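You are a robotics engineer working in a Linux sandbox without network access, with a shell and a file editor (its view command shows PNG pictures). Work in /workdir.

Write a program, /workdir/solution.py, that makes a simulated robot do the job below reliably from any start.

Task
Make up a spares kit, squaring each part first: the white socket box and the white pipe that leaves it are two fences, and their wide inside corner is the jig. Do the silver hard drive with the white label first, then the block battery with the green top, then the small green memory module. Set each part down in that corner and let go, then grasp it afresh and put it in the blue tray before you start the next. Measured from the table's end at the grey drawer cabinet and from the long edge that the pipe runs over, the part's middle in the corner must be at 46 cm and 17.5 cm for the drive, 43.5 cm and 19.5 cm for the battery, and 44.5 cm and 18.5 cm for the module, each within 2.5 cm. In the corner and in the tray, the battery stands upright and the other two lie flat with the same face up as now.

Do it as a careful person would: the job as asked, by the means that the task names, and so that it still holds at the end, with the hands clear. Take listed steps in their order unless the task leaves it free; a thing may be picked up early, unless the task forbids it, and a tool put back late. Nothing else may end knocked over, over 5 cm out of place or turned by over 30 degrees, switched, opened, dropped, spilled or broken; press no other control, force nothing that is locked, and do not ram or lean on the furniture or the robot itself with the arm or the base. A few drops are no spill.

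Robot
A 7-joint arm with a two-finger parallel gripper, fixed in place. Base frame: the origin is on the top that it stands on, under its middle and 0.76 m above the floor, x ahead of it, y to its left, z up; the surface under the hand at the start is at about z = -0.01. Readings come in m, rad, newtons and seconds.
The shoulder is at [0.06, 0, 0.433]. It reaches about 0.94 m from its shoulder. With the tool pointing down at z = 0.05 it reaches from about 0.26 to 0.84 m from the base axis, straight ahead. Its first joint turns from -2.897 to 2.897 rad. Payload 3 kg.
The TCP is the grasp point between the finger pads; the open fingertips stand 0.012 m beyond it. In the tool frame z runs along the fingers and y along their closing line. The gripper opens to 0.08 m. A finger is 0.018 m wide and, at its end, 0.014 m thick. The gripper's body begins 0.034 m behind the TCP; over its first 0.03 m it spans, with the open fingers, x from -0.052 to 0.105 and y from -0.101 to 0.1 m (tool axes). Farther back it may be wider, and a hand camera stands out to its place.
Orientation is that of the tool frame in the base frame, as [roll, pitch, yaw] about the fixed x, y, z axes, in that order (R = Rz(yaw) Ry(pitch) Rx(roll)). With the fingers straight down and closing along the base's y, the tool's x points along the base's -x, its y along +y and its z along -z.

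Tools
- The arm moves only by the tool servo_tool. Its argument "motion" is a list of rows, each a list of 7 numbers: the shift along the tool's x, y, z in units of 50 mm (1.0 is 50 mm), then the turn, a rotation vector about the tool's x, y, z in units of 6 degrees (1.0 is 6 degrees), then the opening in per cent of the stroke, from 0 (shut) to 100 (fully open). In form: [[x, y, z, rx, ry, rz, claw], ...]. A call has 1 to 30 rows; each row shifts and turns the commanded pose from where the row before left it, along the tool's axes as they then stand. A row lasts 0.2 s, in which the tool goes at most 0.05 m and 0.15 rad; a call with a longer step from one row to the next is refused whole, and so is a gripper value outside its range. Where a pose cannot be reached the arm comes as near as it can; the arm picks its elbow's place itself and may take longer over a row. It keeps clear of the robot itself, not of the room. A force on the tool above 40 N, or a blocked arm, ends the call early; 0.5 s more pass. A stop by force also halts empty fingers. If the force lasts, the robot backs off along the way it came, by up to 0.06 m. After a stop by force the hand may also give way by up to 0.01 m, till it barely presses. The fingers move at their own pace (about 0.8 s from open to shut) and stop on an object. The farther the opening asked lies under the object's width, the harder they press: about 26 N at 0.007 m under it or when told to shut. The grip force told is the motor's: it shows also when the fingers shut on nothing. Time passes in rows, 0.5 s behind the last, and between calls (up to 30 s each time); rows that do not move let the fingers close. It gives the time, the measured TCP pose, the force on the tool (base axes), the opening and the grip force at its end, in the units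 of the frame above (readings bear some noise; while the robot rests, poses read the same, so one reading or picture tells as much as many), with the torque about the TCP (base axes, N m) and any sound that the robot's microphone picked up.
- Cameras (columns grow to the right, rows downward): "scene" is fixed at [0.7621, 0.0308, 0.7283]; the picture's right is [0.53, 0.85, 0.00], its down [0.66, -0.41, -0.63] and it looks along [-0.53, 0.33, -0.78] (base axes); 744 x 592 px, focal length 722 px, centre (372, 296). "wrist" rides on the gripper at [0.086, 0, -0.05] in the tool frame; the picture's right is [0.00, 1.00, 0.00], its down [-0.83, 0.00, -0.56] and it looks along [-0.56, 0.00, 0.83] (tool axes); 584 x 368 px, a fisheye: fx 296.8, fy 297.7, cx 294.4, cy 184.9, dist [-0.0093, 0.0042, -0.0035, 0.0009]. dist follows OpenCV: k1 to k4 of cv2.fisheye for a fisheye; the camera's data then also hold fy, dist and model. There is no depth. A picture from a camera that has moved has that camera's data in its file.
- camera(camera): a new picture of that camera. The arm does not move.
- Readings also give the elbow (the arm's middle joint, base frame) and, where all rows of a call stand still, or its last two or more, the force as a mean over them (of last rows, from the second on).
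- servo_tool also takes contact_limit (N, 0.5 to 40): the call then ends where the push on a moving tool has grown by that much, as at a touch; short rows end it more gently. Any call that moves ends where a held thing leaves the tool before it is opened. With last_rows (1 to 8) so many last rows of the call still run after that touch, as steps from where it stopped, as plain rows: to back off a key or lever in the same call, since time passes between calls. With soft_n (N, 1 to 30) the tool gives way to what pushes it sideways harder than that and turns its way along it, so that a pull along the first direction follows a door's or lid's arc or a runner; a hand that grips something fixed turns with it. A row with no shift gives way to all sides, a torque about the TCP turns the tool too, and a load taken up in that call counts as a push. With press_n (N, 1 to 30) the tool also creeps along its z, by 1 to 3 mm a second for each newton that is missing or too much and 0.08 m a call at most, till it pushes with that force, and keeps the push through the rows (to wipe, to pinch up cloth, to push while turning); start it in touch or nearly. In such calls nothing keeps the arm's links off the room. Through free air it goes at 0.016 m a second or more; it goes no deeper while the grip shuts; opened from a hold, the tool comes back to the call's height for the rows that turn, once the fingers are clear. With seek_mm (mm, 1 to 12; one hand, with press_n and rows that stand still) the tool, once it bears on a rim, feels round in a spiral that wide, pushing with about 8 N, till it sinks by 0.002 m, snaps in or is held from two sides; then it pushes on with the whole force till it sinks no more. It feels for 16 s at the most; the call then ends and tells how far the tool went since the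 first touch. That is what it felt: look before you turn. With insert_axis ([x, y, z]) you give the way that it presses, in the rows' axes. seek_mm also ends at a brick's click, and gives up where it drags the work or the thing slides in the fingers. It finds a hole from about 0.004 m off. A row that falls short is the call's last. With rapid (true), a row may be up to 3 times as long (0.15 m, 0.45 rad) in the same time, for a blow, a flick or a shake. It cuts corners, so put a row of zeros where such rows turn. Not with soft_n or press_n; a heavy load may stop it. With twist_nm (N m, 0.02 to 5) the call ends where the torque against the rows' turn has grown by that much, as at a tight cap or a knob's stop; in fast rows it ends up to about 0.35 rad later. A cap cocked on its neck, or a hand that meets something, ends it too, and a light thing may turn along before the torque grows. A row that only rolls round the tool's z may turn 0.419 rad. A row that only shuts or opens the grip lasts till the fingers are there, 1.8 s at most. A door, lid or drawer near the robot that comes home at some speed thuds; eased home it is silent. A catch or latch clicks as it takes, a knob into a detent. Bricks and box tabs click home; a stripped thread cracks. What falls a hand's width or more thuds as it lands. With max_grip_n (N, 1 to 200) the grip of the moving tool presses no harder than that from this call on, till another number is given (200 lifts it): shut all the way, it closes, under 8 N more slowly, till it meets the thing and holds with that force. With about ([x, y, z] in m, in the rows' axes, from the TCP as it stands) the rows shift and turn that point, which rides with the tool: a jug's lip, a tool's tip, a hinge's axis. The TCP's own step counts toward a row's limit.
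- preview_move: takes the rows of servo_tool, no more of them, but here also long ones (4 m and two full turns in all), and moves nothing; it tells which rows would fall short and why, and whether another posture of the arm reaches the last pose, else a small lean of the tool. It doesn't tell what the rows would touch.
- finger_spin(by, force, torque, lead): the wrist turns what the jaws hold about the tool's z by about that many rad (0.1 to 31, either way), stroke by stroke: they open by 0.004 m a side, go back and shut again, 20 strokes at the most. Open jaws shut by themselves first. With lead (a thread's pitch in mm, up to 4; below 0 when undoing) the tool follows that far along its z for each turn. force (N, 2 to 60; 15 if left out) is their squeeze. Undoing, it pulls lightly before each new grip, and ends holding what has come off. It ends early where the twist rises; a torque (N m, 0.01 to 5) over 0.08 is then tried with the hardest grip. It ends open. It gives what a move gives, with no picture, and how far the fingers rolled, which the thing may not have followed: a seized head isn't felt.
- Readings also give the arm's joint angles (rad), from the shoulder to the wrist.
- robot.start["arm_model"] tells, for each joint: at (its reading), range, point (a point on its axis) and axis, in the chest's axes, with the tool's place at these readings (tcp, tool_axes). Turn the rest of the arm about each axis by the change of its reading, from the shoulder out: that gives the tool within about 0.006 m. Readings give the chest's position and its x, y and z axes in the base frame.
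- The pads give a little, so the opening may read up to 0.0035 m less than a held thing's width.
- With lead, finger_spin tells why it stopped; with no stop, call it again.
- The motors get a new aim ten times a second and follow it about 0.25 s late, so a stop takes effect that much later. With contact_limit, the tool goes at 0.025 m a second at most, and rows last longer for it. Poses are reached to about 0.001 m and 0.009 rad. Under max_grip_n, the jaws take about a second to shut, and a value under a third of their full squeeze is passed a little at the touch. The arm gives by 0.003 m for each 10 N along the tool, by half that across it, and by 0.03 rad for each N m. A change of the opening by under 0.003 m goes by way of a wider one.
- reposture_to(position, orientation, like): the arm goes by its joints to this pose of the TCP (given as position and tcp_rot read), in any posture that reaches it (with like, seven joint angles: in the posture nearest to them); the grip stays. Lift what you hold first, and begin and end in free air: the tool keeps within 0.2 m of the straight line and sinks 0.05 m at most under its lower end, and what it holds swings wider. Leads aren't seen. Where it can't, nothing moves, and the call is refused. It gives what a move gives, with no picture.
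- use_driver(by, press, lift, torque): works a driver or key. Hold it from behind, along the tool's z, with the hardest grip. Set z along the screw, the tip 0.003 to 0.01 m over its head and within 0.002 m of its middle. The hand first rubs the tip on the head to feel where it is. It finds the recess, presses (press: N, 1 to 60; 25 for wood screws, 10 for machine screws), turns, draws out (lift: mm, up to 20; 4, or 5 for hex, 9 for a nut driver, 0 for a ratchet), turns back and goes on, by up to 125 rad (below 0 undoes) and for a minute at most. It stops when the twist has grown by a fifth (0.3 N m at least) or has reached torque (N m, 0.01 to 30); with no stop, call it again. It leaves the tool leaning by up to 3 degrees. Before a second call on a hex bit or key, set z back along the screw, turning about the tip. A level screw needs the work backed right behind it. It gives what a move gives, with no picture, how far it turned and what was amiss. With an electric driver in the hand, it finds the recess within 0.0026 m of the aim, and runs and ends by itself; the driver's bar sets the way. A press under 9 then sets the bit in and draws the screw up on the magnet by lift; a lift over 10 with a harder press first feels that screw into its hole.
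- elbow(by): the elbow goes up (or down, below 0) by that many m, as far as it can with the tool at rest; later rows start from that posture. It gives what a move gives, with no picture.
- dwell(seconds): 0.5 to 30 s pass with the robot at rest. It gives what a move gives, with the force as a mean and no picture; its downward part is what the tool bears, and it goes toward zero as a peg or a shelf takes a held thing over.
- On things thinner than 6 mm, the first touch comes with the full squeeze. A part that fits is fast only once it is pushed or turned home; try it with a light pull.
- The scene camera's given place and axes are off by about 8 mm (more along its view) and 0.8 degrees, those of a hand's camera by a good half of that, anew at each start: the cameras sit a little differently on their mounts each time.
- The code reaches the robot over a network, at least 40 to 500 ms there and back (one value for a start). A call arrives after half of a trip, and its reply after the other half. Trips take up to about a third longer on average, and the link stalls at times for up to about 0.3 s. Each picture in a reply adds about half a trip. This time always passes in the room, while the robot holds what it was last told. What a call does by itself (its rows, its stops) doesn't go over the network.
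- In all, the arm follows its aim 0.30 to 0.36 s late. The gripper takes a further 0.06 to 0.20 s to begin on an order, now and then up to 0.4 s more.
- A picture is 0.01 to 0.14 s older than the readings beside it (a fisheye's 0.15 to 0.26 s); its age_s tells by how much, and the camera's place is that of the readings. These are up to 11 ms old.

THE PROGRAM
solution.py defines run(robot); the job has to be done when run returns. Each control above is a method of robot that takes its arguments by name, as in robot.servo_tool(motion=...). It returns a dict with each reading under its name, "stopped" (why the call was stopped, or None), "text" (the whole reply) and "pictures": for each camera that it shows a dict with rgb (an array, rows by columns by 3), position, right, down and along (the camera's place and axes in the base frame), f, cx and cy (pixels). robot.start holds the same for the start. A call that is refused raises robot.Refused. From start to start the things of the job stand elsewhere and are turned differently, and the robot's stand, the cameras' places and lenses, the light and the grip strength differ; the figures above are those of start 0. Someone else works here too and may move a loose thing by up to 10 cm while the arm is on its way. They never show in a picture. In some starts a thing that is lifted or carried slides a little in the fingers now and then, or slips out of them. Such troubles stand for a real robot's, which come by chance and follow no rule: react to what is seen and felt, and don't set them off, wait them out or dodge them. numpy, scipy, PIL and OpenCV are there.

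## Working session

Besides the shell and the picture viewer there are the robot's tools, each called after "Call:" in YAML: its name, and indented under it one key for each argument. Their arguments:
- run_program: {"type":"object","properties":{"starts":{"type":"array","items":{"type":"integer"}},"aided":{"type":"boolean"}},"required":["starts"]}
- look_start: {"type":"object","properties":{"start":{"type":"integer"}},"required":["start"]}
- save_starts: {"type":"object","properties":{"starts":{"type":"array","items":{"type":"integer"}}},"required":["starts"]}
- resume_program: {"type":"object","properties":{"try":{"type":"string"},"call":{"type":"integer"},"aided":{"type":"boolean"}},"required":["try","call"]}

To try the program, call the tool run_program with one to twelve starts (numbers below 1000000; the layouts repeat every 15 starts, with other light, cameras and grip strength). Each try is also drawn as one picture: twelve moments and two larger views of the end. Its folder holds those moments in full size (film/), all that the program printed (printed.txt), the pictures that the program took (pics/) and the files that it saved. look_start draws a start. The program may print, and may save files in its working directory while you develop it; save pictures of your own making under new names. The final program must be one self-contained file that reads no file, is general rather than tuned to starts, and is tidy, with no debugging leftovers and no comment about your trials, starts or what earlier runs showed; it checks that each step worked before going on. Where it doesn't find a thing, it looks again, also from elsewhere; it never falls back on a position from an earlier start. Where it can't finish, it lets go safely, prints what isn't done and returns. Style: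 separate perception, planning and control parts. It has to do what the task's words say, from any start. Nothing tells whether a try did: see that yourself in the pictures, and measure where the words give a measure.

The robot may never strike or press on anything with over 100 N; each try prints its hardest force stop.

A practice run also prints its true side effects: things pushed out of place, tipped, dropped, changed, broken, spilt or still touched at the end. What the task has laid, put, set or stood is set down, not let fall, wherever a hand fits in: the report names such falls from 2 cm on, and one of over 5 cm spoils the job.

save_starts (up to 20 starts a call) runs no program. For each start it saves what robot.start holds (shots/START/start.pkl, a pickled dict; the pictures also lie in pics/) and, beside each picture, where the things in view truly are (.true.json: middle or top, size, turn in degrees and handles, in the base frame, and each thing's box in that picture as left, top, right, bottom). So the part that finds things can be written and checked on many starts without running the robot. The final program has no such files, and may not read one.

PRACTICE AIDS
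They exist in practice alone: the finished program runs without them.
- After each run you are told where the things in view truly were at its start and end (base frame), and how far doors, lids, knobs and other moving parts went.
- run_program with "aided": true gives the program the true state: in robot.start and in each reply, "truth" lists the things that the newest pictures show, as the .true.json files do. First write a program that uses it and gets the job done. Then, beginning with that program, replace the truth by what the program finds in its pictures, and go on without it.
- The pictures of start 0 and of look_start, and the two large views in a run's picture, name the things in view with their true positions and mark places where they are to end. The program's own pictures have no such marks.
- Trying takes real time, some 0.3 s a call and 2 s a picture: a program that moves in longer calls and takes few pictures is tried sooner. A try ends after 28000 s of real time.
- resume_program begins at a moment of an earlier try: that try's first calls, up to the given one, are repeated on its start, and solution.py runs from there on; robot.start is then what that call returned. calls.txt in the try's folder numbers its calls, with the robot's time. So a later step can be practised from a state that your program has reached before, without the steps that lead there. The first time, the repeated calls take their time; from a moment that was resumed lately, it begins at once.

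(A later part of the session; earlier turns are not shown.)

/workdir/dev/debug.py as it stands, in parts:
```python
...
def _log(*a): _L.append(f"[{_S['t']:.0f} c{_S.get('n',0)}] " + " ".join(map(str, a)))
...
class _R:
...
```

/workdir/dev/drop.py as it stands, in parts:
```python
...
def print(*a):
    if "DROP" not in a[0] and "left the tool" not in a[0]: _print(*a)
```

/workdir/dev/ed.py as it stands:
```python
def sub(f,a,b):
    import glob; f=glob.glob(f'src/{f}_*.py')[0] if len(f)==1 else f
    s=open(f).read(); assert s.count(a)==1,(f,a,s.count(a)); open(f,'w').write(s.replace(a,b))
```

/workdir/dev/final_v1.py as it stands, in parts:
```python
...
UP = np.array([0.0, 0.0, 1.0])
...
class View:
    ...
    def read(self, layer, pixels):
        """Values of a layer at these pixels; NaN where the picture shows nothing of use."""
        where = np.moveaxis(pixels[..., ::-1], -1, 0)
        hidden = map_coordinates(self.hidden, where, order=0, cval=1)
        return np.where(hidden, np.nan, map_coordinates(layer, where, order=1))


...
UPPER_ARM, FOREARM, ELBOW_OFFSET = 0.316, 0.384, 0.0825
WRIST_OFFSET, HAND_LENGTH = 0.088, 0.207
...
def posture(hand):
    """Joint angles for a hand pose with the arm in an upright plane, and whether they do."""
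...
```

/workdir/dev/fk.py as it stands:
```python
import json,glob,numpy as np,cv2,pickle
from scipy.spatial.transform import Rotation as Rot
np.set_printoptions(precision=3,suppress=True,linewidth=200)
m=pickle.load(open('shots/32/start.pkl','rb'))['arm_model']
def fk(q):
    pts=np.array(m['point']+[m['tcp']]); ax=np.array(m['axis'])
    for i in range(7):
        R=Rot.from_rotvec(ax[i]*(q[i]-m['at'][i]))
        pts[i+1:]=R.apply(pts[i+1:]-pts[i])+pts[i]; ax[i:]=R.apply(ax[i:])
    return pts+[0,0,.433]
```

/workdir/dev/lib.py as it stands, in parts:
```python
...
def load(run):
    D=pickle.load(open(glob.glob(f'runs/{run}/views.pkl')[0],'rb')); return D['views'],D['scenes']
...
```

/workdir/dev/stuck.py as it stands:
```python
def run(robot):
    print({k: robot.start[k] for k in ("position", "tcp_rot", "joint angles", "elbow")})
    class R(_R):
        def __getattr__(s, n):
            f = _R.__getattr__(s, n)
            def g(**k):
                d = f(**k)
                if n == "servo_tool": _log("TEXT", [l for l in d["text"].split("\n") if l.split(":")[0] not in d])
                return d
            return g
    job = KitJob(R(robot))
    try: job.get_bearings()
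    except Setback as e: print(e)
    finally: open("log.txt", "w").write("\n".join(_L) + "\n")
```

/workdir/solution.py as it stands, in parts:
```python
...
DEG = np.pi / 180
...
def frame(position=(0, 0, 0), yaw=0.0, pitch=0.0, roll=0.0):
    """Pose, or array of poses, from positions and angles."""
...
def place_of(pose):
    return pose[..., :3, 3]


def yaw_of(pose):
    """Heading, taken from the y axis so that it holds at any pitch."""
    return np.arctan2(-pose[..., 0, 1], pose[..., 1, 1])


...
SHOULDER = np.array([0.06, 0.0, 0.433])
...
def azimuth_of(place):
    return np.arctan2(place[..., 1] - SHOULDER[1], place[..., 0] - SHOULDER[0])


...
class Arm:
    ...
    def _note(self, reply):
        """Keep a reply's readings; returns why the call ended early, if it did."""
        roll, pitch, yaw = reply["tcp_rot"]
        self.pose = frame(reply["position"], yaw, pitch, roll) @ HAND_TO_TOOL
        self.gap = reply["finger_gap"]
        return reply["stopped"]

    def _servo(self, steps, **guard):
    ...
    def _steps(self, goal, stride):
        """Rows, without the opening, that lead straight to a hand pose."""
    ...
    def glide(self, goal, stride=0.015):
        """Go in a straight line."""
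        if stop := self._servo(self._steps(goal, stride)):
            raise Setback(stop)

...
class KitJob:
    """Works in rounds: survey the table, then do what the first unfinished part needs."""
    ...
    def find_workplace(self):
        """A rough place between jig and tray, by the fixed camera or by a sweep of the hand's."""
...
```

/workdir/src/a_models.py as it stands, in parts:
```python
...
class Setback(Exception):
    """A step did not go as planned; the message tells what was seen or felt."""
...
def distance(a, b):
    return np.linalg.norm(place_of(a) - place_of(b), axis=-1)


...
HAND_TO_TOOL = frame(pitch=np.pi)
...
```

Call:
run_program:
  starts: [212]
  aided: true

```text
start 212: the program ran to its end; ended at 18 s after 46 calls; force stops 0; side effects: none; picture: runs/037_start212/film.png
truly, at the start (base frame, m): spare hard drive middle [0.278, 0.377, 0.004], turned 8.0 degrees; blue parts tray top [0.27, 0.189, 0.003], turned 3.0 degrees; block battery middle [0.37, 0.496, 0.024], turned 0.0 degrees; spare memory module middle [0.495, 0.402, 0.002], turned -12.0 degrees; hair dryer plug middle [-0.065, 0.475, 0.049], turned 0.0 degrees; hair dryer cord middle [-0.108, 0.226, 0.006]; slim disc drive middle [-0.294, 0.38, 0.027], turned -4.0 degrees; socket box switch middle [0.145, 0.476, 0.045], turned to 12.0 degrees (shut -12.0, open 12.0); network plug middle [-0.163, 0.573, 0.005], turned -17.0 degrees; network plug middle [-0.134, 0.586, 0.005], turned -47.0 degrees; usb plug middle [-0.273, 0.541, 0.004], turned 178.0 degrees; silver laptop lid middle [-0.401, 0.376, 0.017], turned to -0.0 degrees (shut 0.0, open 130.0); silver laptop middle [-0.401, 0.378, 0.006], turned 0.0 degrees; phone charger usb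 plug middle [-0.308, 0.575, 0.012], turned -179.0 degrees; three-pin plug middle [-0.265, 0.621, 0.02], turned 25.0 degrees; phone charger middle [-0.341, 0.574, 0.012], turned -179.0 degrees
truly, at the end (base frame, m): spare hard drive middle [0.278, 0.377, 0.004], turned 8.0 degrees; blue parts tray top [0.27, 0.189, 0.003], turned 3.0 degrees; block battery middle [0.37, 0.496, 0.024], turned 0.0 degrees; spare memory module middle [0.495, 0.402, 0.002], turned -12.0 degrees; hair dryer plug middle [-0.065, 0.475, 0.049], turned 0.0 degrees; hair dryer cord middle [-0.108, 0.226, 0.006]; slim disc drive middle [-0.294, 0.38, 0.027], turned -4.0 degrees; socket box switch middle [0.145, 0.476, 0.045], turned to 12.0 degrees (shut -12.0, open 12.0); network plug middle [-0.163, 0.573, 0.005], turned -17.0 degrees; network plug middle [-0.134, 0.586, 0.005], turned -47.0 degrees; usb plug middle [-0.273, 0.541, 0.004], turned 178.0 degrees; silver laptop lid middle [-0.401, 0.376, 0.017], turned to -0.0 degrees (shut 0.0, open 130.0); silver laptop middle [-0.401, 0.378, 0.006], turned 0.0 degrees; phone charger usb plug middle [-0.308, 0.575, 0.012], turned -179.0 degrees; three-pin plug middle [-0.265, 0.621, 0.02], turned 25.0 degrees; phone charger middle [-0.341, 0.574, 0.012], turned -179.0 degrees
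truly, parts that move: socket box switch turns from -12 (shut) to 12 (open) degrees: 12 at the start, 12 to 12 on the way, 12 at the end; silver laptop lid turns from 0 (shut) to 130 (open) degrees: -0 at the start, -0 to -0 on the way, -0 at the end
```

```bash
cd /workdir && sed -E 's/(row [0-9]+)(, [0-9]+)* ?(, [0-9]+) \(/\1..\3 (/' runs/037_start212/log.txt | cut -c7-130 | head -50
```

```text
    . dwell 0  [-0.0776, 0.327, 0.2825] F [0.5, 0.7, 0.1] gap 0.0799 q [ 0.8  -0.88  1.3   2.76  1.05  1.03  1.23] 
 0.3 0.355 1 11 would fall short: row 3.., 11 (row 3: the arm would meet the robot's body; short by 0.011 m and 0.035 rad; a
 0.3 0.355 0 11 would fall short: row 3.., 11 (row 3: the arm would meet the robot's body; short by 0.011 m and 0.0 rad; ano
 0.3 0.355 2 21 would fall short: row 5.., 21 (row 5: the arm would meet the robot's body; short by 0.007 m and 0.052 rad; a
 0.3 0.3 1 11 would fall short: row 3.., 11 (row 3: the arm would meet the robot's body; short by 0.01 m and 0.017 rad; anot
 0.3 0.3 0 11 would fall short: row 3.., 11 (row 3: the arm would meet the robot's body; short by 0.01 m and 0.0 rad; anothe
 0.3 0.3 2 21 would fall short: row 5.., 21 (row 5: the arm would meet the robot's body; short by 0.009 m and 0.052 rad; ano
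 0.3 0.4 1 11 would fall short: row 3.., 11 (row 3: the arm would meet the robot's body; short by 0.031 m and 0.07 rad; anot
 0.3 0.4 0 11 would fall short: row 3.., 11 (row 3: the arm would meet the robot's body; short by 0.031 m and 0.0 rad; anoth
 0.3 0.4 2 21 would fall short: row 4.., 21 (row 4: the arm would meet the robot's body; short by 0.008 m and 0.035 rad; ano
 0.34 0.355 1 12 would fall short: row 4.., 12 (row 4: the arm would meet the robot's body; short by 0.01 m and 0.035 rad; a
 0.34 0.355 0 12 would fall short: row 4.., 12 (row 4: the arm would meet the robot's body; short by 0.01 m and 0.0 rad; ano
 0.34 0.355 2 22 would fall short: row 6.., 22 (row 6: the arm would meet the robot's body; short by 0.008 m and 0.052 rad; 
 0.34 0.3 1 12 would fall short: row 4.., 12 (row 4: the arm would meet the robot's body; short by 0.01 m and 0.017 rad; ano
 0.34 0.3 0 12 would fall short: row 4.., 12 (row 4: the arm would meet the robot's body; short by 0.008 m and 0.0 rad; anot
 0.34 0.3 2 22 would fall short: row 6.., 22 (row 6: the arm would meet the robot's body; short by 0.01 m and 0.052 rad; ano
 0.34 0.4 1 12 would fall short: row 4.., 12 (row 4: the arm would meet the robot's body; short by 0.029 m and 0.07 rad; ano
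 0.34 0.4 0 12 would fall short: row 4.., 12 (row 4: the arm would meet the robot's body; short by 0.029 m and 0.0 rad; anot
 0.34 0.4 2 22 would fall short: row 5.., 22 (row 5: the arm would meet the robot's body; short by 0.008 m and 0.035 rad; an
 0.42 0.355 1 14 would fall short: row 6.., 14 (row 6: the arm would meet the robot's body; short by 0.021 m and 0.052 rad; 
 0.42 0.355 0 14 would fall short: row 6.., 14 (row 6: the arm would meet the robot's body; short by 0.021 m and 0.0 rad; an
 0.42 0.355 2 24 would fall short: row 7.., 24 (row 7: the arm would meet the robot's body; short by 0.008 m and 0.052 rad; 
 0.42 0.3 1 14 would fall short: row 7.., 14 (row 7: the arm would meet the robot's body; short by 0.027 m and 0.087 rad; an
 0.42 0.3 0 14 would fall short: row 7.., 14 (row 7: the arm would meet the robot's body; short by 0.027 m and 0.0 rad; anot
 0.42 0.3 2 24 would fall short: row 8.., 24 (row 8: the arm would meet the robot's body; short by 0.009 m and 0.035 rad; an
 0.42 0.4 1 14 would fall short: row 6.., 14 (row 6: the arm would meet the robot's body; short by 0.03 m and 0.07 rad; anot
 0.42 0.4 0 14 would fall short: row 6.., 14 (row 6: the arm would meet the robot's body; short by 0.03 m and 0.0 rad; anoth
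 0.42 0.4 2 24 would fall short: row 7.., 24 (row 7: the arm would meet the robot's body; short by 0.01 m and 0.052 rad; ano
 0.5 0.355 1 15 would fall short: row 7.., 15 (row 7: the arm would meet the robot's body; short by 0.021 m and 0.052 rad; a
 0.5 0.355 0 15 would fall short: row 7.., 15 (row 7: the arm would meet the robot's body; short by 0.021 m and 0.0 rad; ano
 0.5 0.355 2 25 would fall short: row 8.., 25 (row 8: the arm would meet the robot's body; short by 0.008 m and 0.052 rad; a
 0.5 0.3 1 15 would fall short: row 7.., 15 (row 7: the arm would meet the robot's body; short by 0.009 m and 0.017 rad; ano
 0.5 0.3 0 15 would fall short: row 7.., 15 (row 7: the arm would meet the robot's body; short by 0.007 m and 0.0 rad; anoth
 0.5 0.3 2 25 would fall short: row 9.., 25 (row 9: the arm would meet the robot's body; short by 0.01 m and 0.052 rad; anot
 0.5 0.4 1 15 would fall short: row 6.., 15 (row 6: the arm would meet the robot's body; short by 0.009 m and 0.017 rad; ano
 0.5 0.4 0 15 would fall short: row 7.., 15 (row 7: the arm would meet the robot's body; short by 0.041 m and 0.0 rad; anoth
 0.5 0.4 2 25 would fall short: row 7.., 25 (row 7: the arm would meet the robot's body; short by 0.009 m and 0.035 rad; ano
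 0.6 0.355 1 18 would fall short: row 9.., 18 (row 9: the arm would meet the robot's body; short by 0.018 m and 0.052 rad; a
 0.6 0.355 0 18 would fall short: row 9.., 18 (row 9: the arm would meet the robot's body; short by 0.02 m and 0.0 rad; anot
 0.6 0.355 2 28 would fall short: row 10.., 28 (row 10: the arm would meet the robot's body; short by 0.007 m and 0.052 rad;
 0.6 0.3 1 18 would fall short: row 10.., 18 (row 10: the arm would meet the robot's body; short by 0.028 m and 0.07 rad; an
 0.6 0.3 0 18 would fall short: row 10.., 18 (row 10: the arm would meet the robot's body; short by 0.029 m and 0.0 rad; ano
 0.6 0.3 2 28 would fall short: row 11.., 28 (row 11: the arm would meet the robot's body; short by 0.008 m and 0.035 rad; a
 0.6 0.4 1 18 would fall short: row 9.., 18 (row 9: the arm would meet the robot's body; short by 0.018 m and 0.035 rad; ano
 0.6 0.4 0 18 would fall short: row 9.., 18 (row 9: the arm would meet the robot's body; short by 0.029 m and 0.0 rad; anoth
 0.6 0.4 2 28 would fall short: row 10.., 28 (row 10: the arm would meet the robot's body; short by 0.017 m and 0.07 rad; an
```

```bash
cd /workdir && cat > dev/stuck2.py <<'EOF'
def run(robot):
    r = _R(robot)
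    job = KitJob(r); arm = job.arm
    start = arm.pose
    def rows_of(poses):
        rows = []
        for p in poses:
            rows.append(arm._steps(p, 0.048)); arm.pose = p
        arm.pose = start
        rows = np.concatenate(rows)
        return np.c_[rows, np.full(len(rows), 100)].tolist()
    try:
        az = azimuth_of(place_of(start))
        for z in (0.65, 0.7, 0.75, 0.8, 0.85):
            for rad in (0.355, 0.30, 0.25):
                    poses = [frame((*start[:2, 3], z), yaw_of(start))]
                    for a in np.arange(1, 6) * -10 * DEG:
                        p = place_of(frame(SHOULDER, az + a) @ frame((rad, 0, 0)))
                        poses.append(frame((p[0], p[1], z), yaw_of(start)))
                    rows = rows_of(poses)
                    try: _log(z, rad, len(rows), robot.preview_move(motion=rows)["text"])
                    except robot.Refused as e: _log(z, rad, "ref", e)
    finally: open("log.txt", "w").write("\n".join(_L) + "\n")
EOF
cat src/*.py dev/debug.py dev/stuck2.py > solution.py
```

```text
(no output)
```

Call:
run_program:
  starts: [212]
  aided: true

```text
start 212: the program ran to its end; ended at 6 s after 16 calls; force stops 0; side effects: none; picture: runs/038_start212/film.png
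truly, at the start (base frame, m): spare hard drive middle [0.278, 0.377, 0.004], turned 8.0 degrees; blue parts tray top [0.27, 0.189, 0.003], turned 3.0 degrees; block battery middle [0.37, 0.496, 0.024], turned 0.0 degrees; spare memory module middle [0.495, 0.402, 0.002], turned -12.0 degrees; hair dryer plug middle [-0.065, 0.475, 0.049], turned 0.0 degrees; hair dryer cord middle [-0.108, 0.226, 0.006]; slim disc drive middle [-0.294, 0.38, 0.027], turned -4.0 degrees; socket box switch middle [0.145, 0.476, 0.045], turned to 12.0 degrees (shut -12.0, open 12.0); network plug middle [-0.163, 0.573, 0.005], turned -17.0 degrees; network plug middle [-0.134, 0.586, 0.005], turned -47.0 degrees; usb plug middle [-0.273, 0.541, 0.004], turned 178.0 degrees; silver laptop lid middle [-0.401, 0.376, 0.017], turned to -0.0 degrees (shut 0.0, open 130.0); silver laptop middle [-0.401, 0.378, 0.006], turned 0.0 degrees; phone charger usb plug middle [-0.308, 0.575, 0.012], turned -179.0 degrees; three-pin plug middle [-0.265, 0.621, 0.02], turned 25.0 degrees; phone charger middle [-0.341, 0.574, 0.012], turned -179.0 degrees
truly, at the end (base frame, m): spare hard drive middle [0.278, 0.377, 0.004], turned 8.0 degrees; blue parts tray top [0.27, 0.189, 0.003], turned 3.0 degrees; block battery middle [0.37, 0.496, 0.024], turned 0.0 degrees; spare memory module middle [0.495, 0.402, 0.002], turned -12.0 degrees; hair dryer plug middle [-0.065, 0.475, 0.049], turned 0.0 degrees; hair dryer cord middle [-0.108, 0.226, 0.006]; slim disc drive middle [-0.294, 0.38, 0.027], turned -4.0 degrees; socket box switch middle [0.145, 0.476, 0.045], turned to 12.0 degrees (shut -12.0, open 12.0); network plug middle [-0.163, 0.573, 0.005], turned -17.0 degrees; network plug middle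 [-0.134, 0.586, 0.005], turned -47.0 degrees; usb plug middle [-0.273, 0.541, 0.004], turned 178.0 degrees; silver laptop lid middle [-0.401, 0.376, 0.017], turned to -0.0 degrees (shut 0.0, open 130.0); silver laptop middle [-0.401, 0.378, 0.006], turned 0.0 degrees; phone charger usb plug middle [-0.308, 0.575, 0.012], turned -179.0 degrees; three-pin plug middle [-0.265, 0.621, 0.02], turned 25.0 degrees; phone charger middle [-0.341, 0.574, 0.012], turned -179.0 degrees
truly, parts that move: socket box switch turns from -12 (shut) to 12 (open) degrees: 12 at the start, 12 to 12 on the way, 12 at the end; silver laptop lid turns from 0 (shut) to 130 (open) degrees: -0 at the start, -0 to -0 on the way, -0 at the end
```

```bash
cd /workdir && sed -E 's/(row [0-9]+)(, [0-9]+)* ?(, [0-9]+) \(/\1..\3 (/' runs/038_start212/log.txt | cut -c7-130 | head -50
```

```text
    . dwell 0  [-0.0776, 0.327, 0.2825] F [0.5, 0.7, 0.1] gap 0.0799 q [ 0.8  -0.88  1.3   2.76  1.05  1.03  1.23] 
 0.65 0.355 18 would fall short: row 8.., 18 (row 8: the arm would meet the robot's body; short by 0.019 m and 0.0 rad; anot
 0.65 0.3 18 would fall short: row 8.., 18 (row 8: the arm would meet the robot's body; short by 0.019 m and 0.0 rad; anothe
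 0.65 0.25 15 would fall short: row 8.., 15 (row 8: the arm would meet the robot's body; short by 0.019 m and 0.0 rad; anoth
 0.7 0.355 19 would fall short: row 8.., 19 (row 8: the arm would meet the robot's body; short by 0.024 m and 0.0 rad; anoth
 0.7 0.3 19 would fall short: row 8.., 19 (row 8: the arm would meet the robot's body; short by 0.024 m and 0.0 rad; another
 0.7 0.25 16 would fall short: row 8.., 16 (row 8: the arm would meet the robot's body; short by 0.024 m and 0.0 rad; anothe
 0.75 0.355 20 would fall short: row 8.., 20 (row 8: the arm would meet the robot's body; short by 0.03 m and 0.0 rad; anoth
 0.75 0.3 20 would fall short: row 8.., 20 (row 8: the arm would meet the robot's body; short by 0.03 m and 0.0 rad; another
 0.75 0.25 17 would fall short: row 8.., 17 (row 8: the arm would meet the robot's body; short by 0.03 m and 0.0 rad; anothe
 0.8 0.355 21 would fall short: row 8.., 21 (row 8: the arm would meet the robot's body; short by 0.031 m and 0.0 rad; anoth
 0.8 0.3 21 would fall short: row 8.., 21 (row 8: the arm would meet the robot's body; short by 0.031 m and 0.0 rad; another
 0.8 0.25 18 would fall short: row 8.., 18 (row 8: the arm would meet the robot's body; short by 0.031 m and 0.0 rad; anothe
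 0.85 0.355 22 would fall short: row 8.., 22 (row 8: the arm would meet the robot's body; short by 0.033 m and 0.0 rad; anot
 0.85 0.3 22 would fall short: row 8.., 22 (row 8: the arm would meet the robot's body; short by 0.033 m and 0.0 rad; anothe
 0.85 0.25 19 would fall short: row 8.., 19 (row 8: the arm would meet the robot's body; short by 0.033 m and 0.0 rad; anoth
```

Call:
save_starts:
  starts: [1007,1022,1037,1052,1067,1082,1097,1112,1127,1142,1016,1031,1046,1061,1076,1091,1106,1121,1136,1151]

```text
shots/1007: start.pkl, pics/000_scene.true.json, pics/000_wrist.true.json
shots/1022: start.pkl, pics/000_scene.true.json, pics/000_wrist.true.json
shots/1037: start.pkl, pics/000_scene.true.json, pics/000_wrist.true.json
shots/1052: start.pkl, pics/000_scene.true.json, pics/000_wrist.true.json
shots/1067: start.pkl, pics/000_scene.true.json, pics/000_wrist.true.json
shots/1082: start.pkl, pics/000_scene.true.json, pics/000_wrist.true.json
shots/1097: start.pkl, pics/000_scene.true.json, pics/000_wrist.true.json
shots/1112: start.pkl, pics/000_scene.true.json, pics/000_wrist.true.json
shots/1127: start.pkl, pics/000_scene.true.json, pics/000_wrist.true.json
shots/1142: start.pkl, pics/000_scene.true.json, pics/000_wrist.true.json
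shots/1016: start.pkl, pics/000_scene.true.json, pics/000_wrist.true.json
shots/1031: start.pkl, pics/000_scene.true.json, pics/000_wrist.true.json
shots/1046: start.pkl, pics/000_scene.true.json, pics/000_wrist.true.json
shots/1061: start.pkl, pics/000_scene.true.json, pics/000_wrist.true.json
shots/1076: start.pkl, pics/000_scene.true.json, pics/000_wrist.true.json
shots/1091: start.pkl, pics/000_scene.true.json, pics/000_wrist.true.json
shots/1106: start.pkl, pics/000_scene.true.json, pics/000_wrist.true.json
shots/1121: start.pkl, pics/000_scene.true.json, pics/000_wrist.true.json
shots/1136: start.pkl, pics/000_scene.true.json, pics/000_wrist.true.json
shots/1151: start.pkl, pics/000_scene.true.json, pics/000_wrist.true.json
```

```bash
cd /workdir; python3 - <<'EOF'
import pickle,glob,numpy as np
np.set_printoptions(precision=2,suppress=True,linewidth=200)
R=[]
for f in glob.glob('shots/*/start.pkl'):
    d=pickle.load(open(f,'rb')); R.append((int(f.split('/')[1]),d['position'],d['joint angles'],d['elbow']))
R.sort(key=lambda r:r[1][0])
print(len(R))
for r in R[:22]: print(r[0],r[0]%15,np.hypot(r[1][0]-.06,r[1][1]).round(3),np.array(r[1]),np.array(r[2]),np.array(r[3]))
EOF
```

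```text
120
32 2 0.554 [-0.11  0.53  0.31] [ 2.24  0.18 -0.36  2.18  0.09  0.8   1.81] [0.   0.12 0.73]
146 11 0.501 [-0.1   0.47  0.26] [ 2.25  0.16 -0.35  2.39  0.1   0.6   1.83] [0.   0.11 0.73]
1031 11 0.515 [-0.1   0.49  0.25] [ 2.25  0.22 -0.36  2.35  0.14  0.59  1.78] [-0.01  0.13  0.72]
26 11 0.555 [-0.05  0.54  0.29] [ 2.19  0.23 -0.42  2.19  0.13  0.75  1.68] [0.   0.14 0.72]
101 11 0.527 [-0.03  0.52  0.32] [ 2.04  0.1  -0.3   2.28  0.04  0.77  1.72] [0.03 0.11 0.74]
107 2 0.415 [-0.02  0.41  0.26] [ 1.13 -0.08  0.64  2.68  0.09  0.53  1.69] [0.03 0.06 0.76]
1127 2 0.396 [-0.01  0.39  0.31] [ 0.99 -0.35  0.81  2.69  0.38  0.73  1.48] [-0.02 -0.01  0.75]
18 3 0.45 [0.02 0.45 0.32] [ 0.88 -0.18  0.79  2.52  0.18  0.76  1.52] [0.01 0.04 0.75]
5 5 0.539 [0.03 0.54 0.31] [ 1.83  0.14 -0.2   2.24  0.04  0.77  1.6 ] [0.04 0.12 0.73]
125 5 0.405 [0.04 0.4  0.31] [ 1.1  -0.26  0.55  2.68  0.21  0.7   1.47] [0.01 0.01 0.75]
152 2 0.396 [0.06 0.4  0.32] [ 1.31 -0.29  0.27  2.7   0.11  0.72  1.48] [ 0.04 -0.01  0.76]
151 1 0.48 [0.07 0.48 0.23] [ 1.68  0.16 -0.13  2.47  0.04  0.52  1.51] [0.06 0.13 0.73]
140 5 0.473 [0.09 0.47 0.29] [1.5  0.   0.01 2.47 0.   0.67 1.5 ] [0.07 0.08 0.75]
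1112 2 0.515 [0.1  0.51 0.31] [ 1.49  0.08  0.01  2.32 -0.    0.74  1.49] [0.07 0.11 0.74]
123 3 0.469 [0.11 0.47 0.33] [ 1.36 -0.09  0.1   2.46  0.01  0.77  1.45] [0.06 0.06 0.75]
1097 2 0.504 [0.12 0.5  0.28] [ 1.43  0.09  0.02  2.37 -0.    0.68  1.45] [0.08 0.11 0.74]
25 10 0.518 [0.12 0.51 0.24] [ 1.44  0.22  0.01  2.34 -0.    0.58  1.45] [0.08 0.15 0.72]
1007 2 0.411 [0.13 0.4  0.3 ] [ 1.35 -0.19  0.04  2.67  0.01  0.67  1.39] [0.06 0.02 0.76]
131 11 0.429 [0.14 0.42 0.3 ] [ 1.33 -0.13  0.05  2.61  0.01  0.66  1.37] [0.07 0.04 0.76]
17 2 0.434 [0.14 0.43 0.32] [ 1.33 -0.16  0.05  2.58  0.01  0.72  1.37] [0.06 0.03 0.76]
7 7 0.471 [0.15 0.46 0.24] [1.39 0.12 0.   2.5  0.   0.52 1.39] [0.08 0.12 0.74]
1136 11 0.408 [0.15 0.4  0.33] [ 1.31 -0.27  0.03  2.65  0.01  0.76  1.33] [ 0.06 -0.    0.76]
```

```bash
cd /workdir && cat > dev/t40.py <<'EOF'
import sys; sys.path.insert(0,'dev')
from fk import fk
exec(open('dev/final_v1.py').read())
np.set_printoptions(precision=2,suppress=True,linewidth=200)
def links(q):
    a=frame(SHOULDER,q[0],q[1]); b=a@frame(UPPER_ARM*UP,q[2]); c=b@frame((ELBOW_OFFSET,0,0),pitch=q[3])
    d0=c@frame((-ELBOW_OFFSET,0,FOREARM),q[4]); d=d0@frame(pitch=q[5]-np.pi); e=d@frame((WRIST_OFFSET,0,-HAND_LENGTH),-q[6])
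    S=[]
    for z in np.linspace(0,.28,6): S.append((a,(0,0,z),.06,'upper'))
    for y in (-.06,0,.06): S.append((c,(0,y,0),.055,'elbow'))
    for z in (-.33,-.27,-.21): S.append((d0,(0,0,z),.058,'fore'))
    for z,y,r in ((-.16,.05,.03),(-.12,.08,.025),(-.08,.09,.025),(-.04,.09,.03),(0,.075,.05),(0,0,.05)): S.append((d0,(0,y,z),r,'l5'))
    for z in (.03,0,-.05,-.1): S.append((d,(WRIST_OFFSET,0,z),.047,'l7'))
    for p,r in (((0,.075,.07),.03),((0,-.075,.07),.03),((-.085,0,.06),.03),((0,.045,0),.015),((0,-.045,0),.015)): S.append((e,p,r,'hand'))
    return e,np.array([(F@np.r_[p,1])[:3] for F,p,r,n in S]),np.array([s[2] for s in S]),[s[3] for s in S]
def clear(q):
    e,P,R,N=links(q); c=np.hypot(P[:,0]+.165,P[:,1]-.18)-R-.025; i=c.argmin()
    return f"{c[i]*1000:4.0f} {N[i]} z{P[i,2]:.2f} tcp {place_of(e)}"
if __name__=='__main__':
    for q in ([0.805,-0.883,1.295,2.765,1.047,1.033,1.23],[0.86,-1.,1.12,2.72,0.94,1.21,1.26],[0.53,-1.4,1.22,2.71,1.19,1.56,0.98],[0.13,-1.14,1.51,2.04,1.16,1.43,1.25],[0.1,-1.6,1.32,2.34,1.42,1.77,0.98],[-0.13,-1.56,1.39,2.07,1.47,1.72,1.9],[0.68,-1.04,0.72,2.17,0.62,1.83,1.27],[2.24,0.18,-0.36,2.18,0.09,0.8,1.81],[0.99,-0.35,0.81,2.69,0.38,0.73,1.48]):
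        print(clear(q),fk(q)[7])
    a=np.array([0.86,-1.,1.12,2.72,0.94,1.21,1.26]); last=posture(frame(SHOULDER*(1,1,0)+.34*UP,1.0)@frame((.45,0,0)))[0]
    s=np.r_[last[0],-.6,0,1.0,last[4:]]
    for corners in ([a,s,last],[a,np.r_[a[:3],2.0,a[4:]],s]):
        print()
        for p,q in zip(corners,corners[1:]):
            for x in np.linspace(p,q,9)[1:]: print(clear(x))
EOF
python3 dev/t40.py
```

```text
   2 l5 z0.55 tcp [-0.08  0.33  0.28] [-0.08  0.33  0.28]
   3 l5 z0.58 tcp [-0.08  0.33  0.34] [-0.08  0.33  0.34]
  -7 l5 z0.54 tcp [-0.03  0.34  0.33] [-0.03  0.34  0.33]
  18 fore z0.58 tcp [-0.16  0.52  0.34] [-0.16  0.52  0.34]
  -9 fore z0.49 tcp [-0.04  0.46  0.33] [-0.04  0.46  0.33]
  11 elbow z0.39 tcp [-0.03  0.55  0.31] [-0.03  0.55  0.31]
   2 l5 z0.79 tcp [-0.08  0.33  0.6 ] [-0.08  0.33  0.6 ]
  53 elbow z0.73 tcp [-0.11  0.53  0.31] [-0.11  0.53  0.31]
  25 l5 z0.60 tcp [-0.01  0.39  0.31] [-0.01  0.39  0.31]

  11 l5 z0.64 tcp [-0.12  0.39  0.45]
   9 l5 z0.73 tcp [-0.14  0.43  0.59]
  -0 l5 z0.84 tcp [-0.13  0.44  0.73]
 -41 l5 z0.92 tcp [-0.09  0.43  0.87]
 -43 l5 z1.00 tcp [-0.04  0.39  1.01]
  19 l5 z1.06 tcp [0.03 0.31 1.13]
  85 l5 z1.10 tcp [0.08 0.22 1.22]
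 147 l5 z1.13 tcp [0.13 0.1  1.28]
 141 l5 z1.10 tcp [0.2  0.22 1.22]
 161 l5 z1.01 tcp [0.27 0.32 1.12]
 163 elbow z0.75 tcp [0.32 0.4  1.  ]
 157 elbow z0.76 tcp [0.35 0.45 0.87]
 153 elbow z0.76 tcp [0.37 0.48 0.73]
 149 elbow z0.76 tcp [0.36 0.47 0.59]
 147 elbow z0.76 tcp [0.34 0.44 0.45]
 147 elbow z0.76 tcp [0.3  0.38 0.34]

   1 l5 z0.57 tcp [-0.11  0.35  0.37]
  -3 l5 z0.59 tcp [-0.15  0.36  0.4 ]
   1 l5 z0.62 tcp [-0.19  0.38  0.43]
  10 l5 z0.64 tcp [-0.22  0.38  0.46]
  24 l5 z0.66 tcp [-0.26  0.39  0.49]
  40 l5 z0.68 tcp [-0.3   0.39  0.52]
  57 l5 z0.71 tcp [-0.33  0.38  0.55]
  76 l5 z0.73 tcp [-0.37  0.37  0.58]
  51 l5 z0.81 tcp [-0.35  0.38  0.7 ]
  14 l5 z0.89 tcp [-0.31  0.38  0.82]
 -22 l5 z0.95 tcp [-0.25  0.37  0.93]
 -61 l7 z1.08 tcp [-0.18  0.34  1.04]
  -8 l7 z1.13 tcp [-0.1   0.3   1.12]
  10 hand z1.21 tcp [-0.02  0.24  1.19]
  83 hand z1.24 tcp [0.06 0.18 1.25]
 147 l5 z1.13 tcp [0.13 0.1  1.28]
```

```bash
cd /workdir && cat > dev/t41.py <<'EOF'
import sys; sys.path.insert(0,'dev')
from t40 import *
last=posture(frame(SHOULDER*(1,1,0)+.34*UP,1.0)@frame((.45,0,0)))[0]
def mn(corners):
    Q=np.concatenate([np.linspace(p,q,25)[1:] for p,q in zip(corners,corners[1:])])
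    C=[int(clear(x).split()[0]) for x in Q]; T=np.array([place_of(links(x)[0]) for x in Q])
    return [min(C[i:i+24]) for i in range(0,len(C),24)],T.min(0),T.max(0)
for a in ([0.805,-0.883,1.295,2.765,1.047,1.033,1.23],[0.86,-1.,1.12,2.72,0.94,1.21,1.26],[0.53,-1.4,1.22,2.71,1.19,1.56,0.98],[0.13,-1.14,1.51,2.04,1.16,1.43,1.25],[0.1,-1.6,1.32,2.34,1.42,1.77,0.98],[2.8,0,0,2.4,0,.7,2.]):
    a=np.array(a); s=np.r_[last[0],-.6,0,1.0,last[4:]]
    print(a)
    print('  A',*mn([a,np.r_[a[:3],1.0,a[4:]],s]))
    print('  B',*mn([a,np.r_[a[:3],1.0,last[4:]],s]))
    print('  C',*mn([a,np.r_[2.8,s[1:]],s]))
    print('  D',*mn([a,np.r_[a[:3],1.0,a[4:]],np.r_[a[0],s[1:]],s]))
    print('  E',*mn([a,np.r_[a[:3],1.0,a[4:]],np.r_[2.4,s[1:]],s]))
EOF
python3 dev/t41.py
```

```text
[ 0.81 -0.88  1.29  2.77  1.05  1.03  1.23]
  A [6, -30] [-0.67  0.05  0.3 ] [0.13 0.41 1.28]
  B [6, -15] [-0.61  0.1   0.3 ] [0.13 0.43 1.29]
  C [-22, 117] [-0.42  0.02  0.32] [0.13 0.35 1.28]
  D [6, -30, 138] [-0.67  0.05  0.3 ] [0.15 0.41 1.28]
  E [6, 127, 117] [-0.67 -0.12  0.3 ] [0.13 0.41 1.28]
[ 0.86 -1.    1.12  2.72  0.94  1.21  1.26]
  A [-2, 2] [-0.64  0.02  0.36] [0.13 0.39 1.28]
  B [-2, 20] [-0.6   0.04  0.37] [0.13 0.41 1.29]
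  C [-39, 117] [-0.37  0.02  0.38] [0.13 0.34 1.28]
  D [-2, -18, 140] [-0.64  0.02  0.36] [0.14 0.39 1.28]
  E [-2, 127, 117] [-0.64 -0.13  0.36] [0.13 0.39 1.28]
[ 0.53 -1.4   1.22  2.71  1.19  1.56  0.98]
  A [10, 39] [-0.69  0.1   0.35] [0.13 0.42 1.28]
  B [10, 61] [-0.73  0.05  0.35] [0.13 0.46 1.29]
  C [-27, 117] [-0.37 -0.01  0.36] [0.13 0.35 1.28]
  D [10, -29, 130] [-0.69  0.06  0.35] [0.17 0.42 1.28]
  E [10, 127, 117] [-0.7  -0.21  0.35] [0.13 0.42 1.28]
[ 0.13 -1.14  1.51  2.04  1.16  1.43  1.25]
  A [24, -33] [-0.6   0.1   0.35] [0.13 0.55 1.28]
  B [24, -16] [-0.57  0.1   0.35] [0.13 0.6  1.29]
  C [23, 117] [-0.46 -0.04  0.39] [0.13 0.51 1.28]
  D [24, -59, 95] [-0.6   0.02  0.35] [0.18 0.55 1.28]
  E [24, 88, 117] [-0.64 -0.1   0.35] [0.13 0.55 1.28]
[ 0.1  -1.6   1.32  2.34  1.42  1.77  0.98]
  A [1, 31] [-0.61  0.09  0.31] [0.13 0.52 1.28]
  B [1, 62] [-0.65  0.06  0.33] [0.13 0.6  1.29]
  C [5, 117] [-0.42 -0.06  0.36] [0.13 0.46 1.28]
  D [1, -71, 93] [-0.57  0.01  0.31] [0.18 0.52 1.28]
  E [1, 100, 117] [-0.67 -0.2   0.31] [0.13 0.52 1.28]
[2.8 0.  0.  2.4 0.  0.7 2. ]
  A [11, -62] [-0.58  0.1   0.34] [0.13 0.36 1.28]
  B [11, -62] [-0.58  0.1   0.34] [0.13 0.36 1.28]
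  C [-24, 117] [-0.51  0.04  0.36] [0.13 0.2  1.28]
  D [11, -11, 117] [-0.58  0.04  0.34] [0.13 0.23 1.28]
  E [11, -43, 117] [-0.58  0.08  0.34] [0.13 0.23 1.28]
```

```bash
cd /workdir && python3 - <<'EOF'
import sys; sys.path.insert(0,'dev')
from ed import sub
sub('c','''DRAG_OPENING = 0.002
''','''DRAG_OPENING = 0.002

# A tall post rises from the arm's plate, behind the arm and to its left.
POST_AZIMUTH = 140 * DEG
CLEAR_AZIMUTH = 80 * DEG                                    # up to which the hand is clear of it
BEFORE_POST = np.array([60, 0, 0, 135, 0, 45, 60]) * DEG    # a posture with the hand pointing down
STRETCHED = np.array([60, -35, 0, 57, 0, 45, 60]) * DEG     # one slim enough to turn past the post
''')
sub('c','''def finger_points(gap):
''','''def hand_of(joints):
    """The hand's pose in a posture."""
    turn, upper, twist, elbow, roll, bend, spin = joints
    return (frame(SHOULDER, turn, upper) @ frame(UPPER_ARM * UP, twist)
            @ frame((ELBOW_OFFSET, 0, 0), pitch=elbow)
            @ frame((-ELBOW_OFFSET, 0, FOREARM), roll, bend - np.pi)
            @ frame((WRIST_OFFSET, 0, -HAND_LENGTH), -spin))


def plan_unhooking(joints):
    """Postures that free an arm hooked round the post: open the elbow, stretch, turn, fold."""
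    corners = [joints, np.r_[joints[:3], STRETCHED[3], joints[4:]],
               np.r_[POST_AZIMUTH, STRETCHED[1:]], STRETCHED, BEFORE_POST]
    return np.concatenate([np.linspace(a, b, 5)[1:] for a, b in zip(corners, corners[1:])])


def finger_points(gap):
''')
sub('d','''        self.gap = reply["finger_gap"]
        return reply["stopped"]
''','''        self.joints, self.gap = np.array(reply["joint angles"]), reply["finger_gap"]
        return reply["stopped"]

    def _confirm_arrival(self, goal, stop):
        if stop:
            raise Setback(stop)
        if distance(self.pose, goal) > 0.01 or np.abs(goal - self.pose).max() > 0.07:
            raise Setback("the hand does not get where it is sent")
''')
sub('d','''        if stop := self._servo(self._steps(goal, stride)):
            raise Setback(stop)
''','''        self._confirm_arrival(goal, self._servo(self._steps(goal, stride)))
''')
sub('d','''    def move(self, goal):
''','''    def swing(self, goal, joints):
        """Go by the joints, and end in the posture nearest to the given one."""
        angles = Rotation.from_matrix((goal @ HAND_TO_TOOL)[:3, :3]).as_euler("xyz")
        reply = self.robot.reposture_to(position=place_of(goal).tolist(),
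                                        orientation=angles.tolist(), like=joints.tolist())
        self._confirm_arrival(goal, self._note(reply))

    def move(self, goal):
''')
sub('d','''        angles = Rotation.from_matrix((goal @ HAND_TO_TOOL)[:3, :3]).as_euler("xyz")
        try:
            reply = self.robot.reposture_to(position=place_of(goal).tolist(),
                                            orientation=angles.tolist(),
                                            like=posture(goal)[0].tolist())
        except self.robot.Refused:
            self.glide(goal)
            return
        if stop := self._note(reply):
            raise Setback(stop)
''','''        try:
            self.swing(goal, posture(goal)[0])
        except self.robot.Refused:
            self.glide(goal)

    def leave_post(self):
        """Bring the arm before the post; if there is no direct way, it is hooked round it."""
        try:
            self.swing(hand_of(BEFORE_POST), BEFORE_POST)
        except self.robot.Refused:
            for joints in plan_unhooking(self.joints):
                self.swing(hand_of(joints), joints)
''')
sub('e','''        centre = self.find_workplace()
''','''        if abs(azimuth_of(place_of(arm.pose))) > CLEAR_AZIMUTH:
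            arm.leave_post()
        centre = self.find_workplace()
''')
sub('e','''            yaws = azimuth_of(place_of(self.arm.pose)) + np.array([-50, -25, 0, 25, 50]) * DEG
''','''            leftmost = min(azimuth_of(place_of(self.arm.pose)) + 50 * DEG, CLEAR_AZIMUTH)
            yaws = leftmost - np.arange(5) * 25 * DEG
''')
EOF
cat src/*.py dev/debug.py dev/stuck.py > solution.py; awk 'length>100' src/*.py; python3 -c "
exec(open('solution.py').read()); print(hand_of(BEFORE_POST), hand_of(STRETCHED))"; grep -n "def distance" -A3 src/a_models.py
```

```text
[[1.     0.     0.     0.3102]
 [0.     1.     0.     0.4333]
 [0.     0.     1.     0.3288]
 [0.     0.     0.     1.    ]] [[ 0.6523 -0.6022 -0.4603  0.1149]
 [-0.6022 -0.043  -0.7972  0.0951]
 [ 0.4603  0.7972 -0.3907  1.288 ]
 [ 0.      0.      0.      1.    ]]
72:def distance(a, b):
73-    return np.linalg.norm(place_of(a) - place_of(b), axis=-1)
74-
75-
```

Call:
run_program:
  starts: [212]
  aided: true

```text
start 212: the program ran to its end; ended at 88 s after 47 calls; force stops 0; side effects: none; picture: runs/040_start212/film.png
truly, at the start (base frame, m): spare hard drive middle [0.278, 0.377, 0.004], turned 8.0 degrees; blue parts tray top [0.27, 0.189, 0.003], turned 3.0 degrees; block battery middle [0.37, 0.496, 0.024], turned 0.0 degrees; spare memory module middle [0.495, 0.402, 0.002], turned -12.0 degrees; hair dryer plug middle [-0.065, 0.475, 0.049], turned 0.0 degrees; hair dryer cord middle [-0.108, 0.226, 0.006]; slim disc drive middle [-0.294, 0.38, 0.027], turned -4.0 degrees; socket box switch middle [0.145, 0.476, 0.045], turned to 12.0 degrees (shut -12.0, open 12.0); network plug middle [-0.163, 0.573, 0.005], turned -17.0 degrees; network plug middle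 [-0.134, 0.586, 0.005], turned -47.0 degrees; usb plug middle [-0.273, 0.541, 0.004], turned 178.0 degrees; silver laptop lid middle [-0.401, 0.376, 0.017], turned to -0.0 degrees (shut 0.0, open 130.0); silver laptop middle [-0.401, 0.378, 0.006], turned 0.0 degrees; phone charger usb plug middle [-0.308, 0.575, 0.012], turned -179.0 degrees; three-pin plug middle [-0.265, 0.621, 0.02], turned 25.0 degrees; phone charger middle [-0.341, 0.574, 0.012], turned -179.0 degrees
truly, at the end (base frame, m): spare hard drive middle [0.278, 0.377, 0.004], turned 8.0 degrees; blue parts tray top [0.27, 0.189, 0.003], turned 3.0 degrees; block battery middle [0.37, 0.496, 0.024], turned 0.0 degrees; spare memory module middle [0.495, 0.402, 0.002], turned -12.0 degrees; network plug middle [-0.134, 0.586, 0.005], turned -47.0 degrees; hair dryer plug middle [-0.065, 0.475, 0.049], turned 0.0 degrees; network plug middle [-0.163, 0.573, 0.005], turned -17.0 degrees; socket box switch middle [0.145, 0.476, 0.045], turned to 12.0 degrees (shut -12.0, open 12.0); three-pin plug middle [-0.265, 0.621, 0.02], turned 25.0 degrees; foam wiping pad middle [0.225, 0.64, 0.012]; usb plug middle [-0.273, 0.541, 0.004], turned 178.0 degrees; phone charger lead middle [-0.292, 0.646, 0.003]; phone charger usb plug middle [-0.308, 0.575, 0.012], turned -179.0 degrees; looped white lead middle [-0.306, 0.66, 0.01]; blue network lead middle [-0.312, 0.616, 0.014]; spare white lead middle [-0.32, 0.597, 0.016]
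truly, parts that move: socket box switch turns from -12 (shut) to 12 (open) degrees: 12 at the start, 12 to 12 on the way, 12 at the end; silver laptop lid turns from 0 (shut) to 130 (open) degrees: -0 at the start, -0 to -0 on the way, -0 at the end
{'position': [-0.0776, 0.3269, 0.2824], 'tcp_rot': [-3.142, 0.0, -3.141], 'joint angles': [0.805, -0.883, 1.295, 2.765, 1.047, 1.033, 1.23], 'elbow': [-0.1587, -0.1109, 0.651]}
```

```bash
cd /workdir && grep -v "TEXT\|dwell" runs/039_start212/log.txt | cut -c1-170 | head -50; cat runs/039_start212/printed.txt
```

```text
grep: runs/039_start212/log.txt: No such file or directory
cat: runs/039_start212/printed.txt: No such file or directory
```

```bash
cd /workdir; grep -v "TEXT\|dwell" runs/040_start212/log.txt | cut -c1-170 | head -50
```

```text
[3 c2]    . servo_tool 4  [-0.0766, 0.3263, 0.3396] F [-0.4, 0.2, 0.6] gap 0.0799 q [ 0.86 -1.    1.12  2.72  0.94  1.21  1.26] 
[3 c3] REFUSED reposture_to [0.31  0.433 0.329] [1.05 0.   0.   2.36 0.   0.79 1.05] it found no way there; nothing moved
[5 c4]    . reposture_to 0  [-0.249, 0.3885, 0.4805] F [0.0, -0.1, -0.1] gap 0.0799 q [ 0.87 -0.97  1.12  2.3   0.92  1.19  1.27] 
[7 c5]    . reposture_to 0  [-0.4203, 0.3518, 0.6312] F [1.2, 0.5, 0.2] gap 0.0799 q [ 0.92 -0.9   1.15  1.87  0.83  1.14  1.31] 
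[9 c6]    . reposture_to 0  [-0.5592, 0.2239, 0.7649] F [0.2, 1.1, 0.1] gap 0.0799 q [ 0.92 -0.89  1.2   1.44  0.79  1.14  1.31] 
[11 c7]    . reposture_to 0  [-0.639, 0.0272, 0.8562] F [-1.0, -0.6, 0.1] gap 0.0799 q [ 0.86 -0.99  1.13  0.99  0.93  1.21  1.26] 
[13 c8]    . reposture_to 0  [-0.4849, -0.1101, 1.042] F [0.6, -0.1, -0.8] gap 0.0799 q [ 1.25 -0.9   0.84  0.99  0.71  1.11  1.2 ] 
[15 c9]    . reposture_to 0  [-0.2852, -0.1418, 1.1805] F [-0.3, 0.3, 0.0] gap 0.0799 q [ 1.64 -0.81  0.56  0.99  0.49  1.    1.14] 
[17 c10]    . reposture_to 0  [-0.1134, -0.0663, 1.2604] F [0.0, 0.5, -0.7] gap 0.0799 q [ 2.01 -0.71  0.27  0.99  0.28  0.9   1.08] 
[19 c11]    . reposture_to 0  [-0.0238, 0.0709, 1.2878] F [0.4, 0.7, 0.3] gap 0.0799 q [ 2.38 -0.61 -0.    0.99  0.09  0.79  1.01] 
[20 c12]    . reposture_to 0  [0.0054, 0.0953, 1.2877] F [0.0, 0.5, -0.9] gap 0.0799 q [ 2.13 -0.61 -0.    0.99 -0.05  0.79  1.06] 
[22 c13]    . reposture_to 0  [0.0409, 0.108, 1.2877] F [-0.2, 0.2, 0.2] gap 0.0799 q [ 1.7  -0.61  0.    1.    0.05  0.78  1.03] 
[24 c14]    . reposture_to 0  [0.0788, 0.1085, 1.2876] F [0.1, -0.2, -0.3] gap 0.0799 q [ 1.43 -0.61  0.    1.   -0.04  0.78  1.07] 
[26 c15]    . reposture_to 0  [0.1145, 0.095, 1.2878] F [0.2, 0.0, -0.1] gap 0.0799 q [ 1.07 -0.61  0.    1.   -0.03  0.79  1.06] 
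[28 c16]    . reposture_to 0  [0.2562, 0.3394, 1.1298] F [0.6, -1.1, -0.2] gap 0.0799 q [ 1.02 -0.46  0.01  1.34  0.02  0.78  1.04] 
[29 c17]    . reposture_to 0  [0.3421, 0.4893, 0.8753] F [-0.6, 0.3, -0.5] gap 0.0799 q [ 1.03 -0.31  0.02  1.68  0.    0.78  1.04] 
[31 c18]    . reposture_to 0  [0.3605, 0.5202, 0.5859] F [0.1, 0.2, 0.0] gap 0.0799 q [ 0.97 -0.15  0.07  2.02  0.01  0.78  1.04] 
[33 c19]    . reposture_to 0  [0.3107, 0.433, 0.3284] F [0.3, 0.1, -0.1] gap 0.0799 q [0.93 0.   0.11 2.36 0.   0.78 1.04] 
[37 c21]    . reposture_to 0  [0.1392, 0.376, 0.3102] F [-0.6, 0.3, 0.1] gap 0.0799 q [ 1.32 -0.3   0.05  2.74  0.02  0.69  1.57] 
[42 c24]    . reposture_to 0  [0.1657, 0.305, 0.3098] F [0.6, -0.3, -0.4] gap 0.0799 q [ 1.21 -0.51  0.03  2.92  0.02  0.73  0.3 ] 
[47 c27]    . reposture_to 0  [0.2404, 0.2992, 0.31] F [0.3, 0.8, 0.2] gap 0.0799 q [ 1.02 -0.41  0.01  2.84  0.01  0.71 -1.04] 
[51 c30]    . reposture_to 0  [0.278, 0.3644, 0.31] F [-0.2, 0.0, 0.2] gap 0.0799 q [ 1.03 -0.17 -0.    2.62  0.    0.7  -2.16] 
[56 c33]    . reposture_to 0  [0.2343, 0.4261, 0.3101] F [-0.5, 0.3, -0.4] gap 0.0799 q [ 1.16 -0.07  0.02  2.5   0.    0.71 -3.14] 
[57 c35] CAL [ 0.7 -1.2 -6.6] [ 1.2 -2.1 -1.4] 0.0
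[57 c35] SCENE pic6 
        jig40 [0.152 0.525 0.   ] y180 t0 q0.00 m0.00 
        tray18 [0.269 0.189 0.   ] y3 t0 q0.86 err [-1.  -0.3] -0d tilt 0 m0.69 
        drive7 [0.278 0.377 0.   ] y8 t0 q0.99 err [-0.4 -0.3] -0d tilt 0 m0.97 
        battery45 [0.37  0.495 0.   ] y-1 t0 q0.80 err [ 0.1 -1. ] -1d tilt 0 m0.40 
        module2 [0.495 0.401 0.   ] y78 t0 q1.00 err [-0.3 -1. ] -0d tilt 0 m0.73 
        battery45 [0.42  0.468 0.   ] y164 t0 q0.86 err [-0.2 -1.2] -1d tilt 0 m0.43 
        bottle230 [0.456 0.63  0.   ] y74 t0 q0.59 err [-3.5 -9.8] 4d tilt 0 m0.33
[66 c36]    . reposture_to 0  [-0.0279, 0.6162, 0.2971] F [0.2, -1.4, -0.2] gap 0.0799 q [ 1.65  0.38  0.07  1.92 -0.04  0.85 -2.97] 
[71 c39]    . servo_tool 8  [-0.0296, 0.6157, 0.1777] F [0.9, 0.2, -0.1] gap 0.0799 q [ 1.65  0.59  0.06  1.93 -0.05  0.62 -2.96] 
[75 c42]    . servo_tool 6  [-0.0284, 0.6177, 0.0969] F [-0.4, -0.2, 0.6] gap 0.0799 q [ 1.66  0.77  0.05  1.87 -0.06  0.5  -2.95] 
[82 c45]    . servo_tool 18 3 [-0.0279, 0.6149, 0.0267] F [-0.4, -0.4, -0.4] gap 0.0799 q [ 1.68  0.94  0.03  1.79 -0.08  0.42 -2.94] 
[86 c46]    . servo_tool 30 3 [-0.0279, 0.6156, 0.0124] F [0.1, 0.1, 0.1] gap 0.0799 q [ 1.67  0.98  0.04  1.76 -0.09  0.4  -2.94] stopped in row 17: the force on the too
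[88 c47]    . servo_tool 4  [-0.0266, 0.6158, 0.0723] F [0.5, 0.0, -0.5] gap 0.0799 q [ 1.65  0.83  0.06  1.85 -0.1   0.47 -2.93] 
[88 c47] CAL [ 0.4 -1.1 -6. ] [ 1.  -0.9 -3.8] 0.0002
[88 c47] SCENE pic9 
        jig40 [0.152 0.525 0.   ] y180 t0 q0.00 m0.00 
        tray18 [0.269 0.189 0.   ] y3 t0 q0.84 m0.66 
        drive7 [0.277 0.377 0.   ] y8 t0 q0.99 err [-0.6 -0.2] -0d tilt 0 m0.97 
        battery45 [0.37  0.496 0.   ] y-180 t0 q0.85 err [-0.5 -0.5] 0d tilt 0 m0.43 
        module2 [0.494 0.402 0.   ] y78 t0 q0.99 err [-1.  -0.3] -0d tilt 0 m0.63 
        battery45 [0.419 0.468 0.   ] y165 t0 q0.78 err [-1.  -0.9] 0d tilt 0 m0.36 
        bottle230 [0.456 0.631 0.   ] y72 t0 q0.58 err [-4.3 -8.5] 2d tilt 0 m0.32
```

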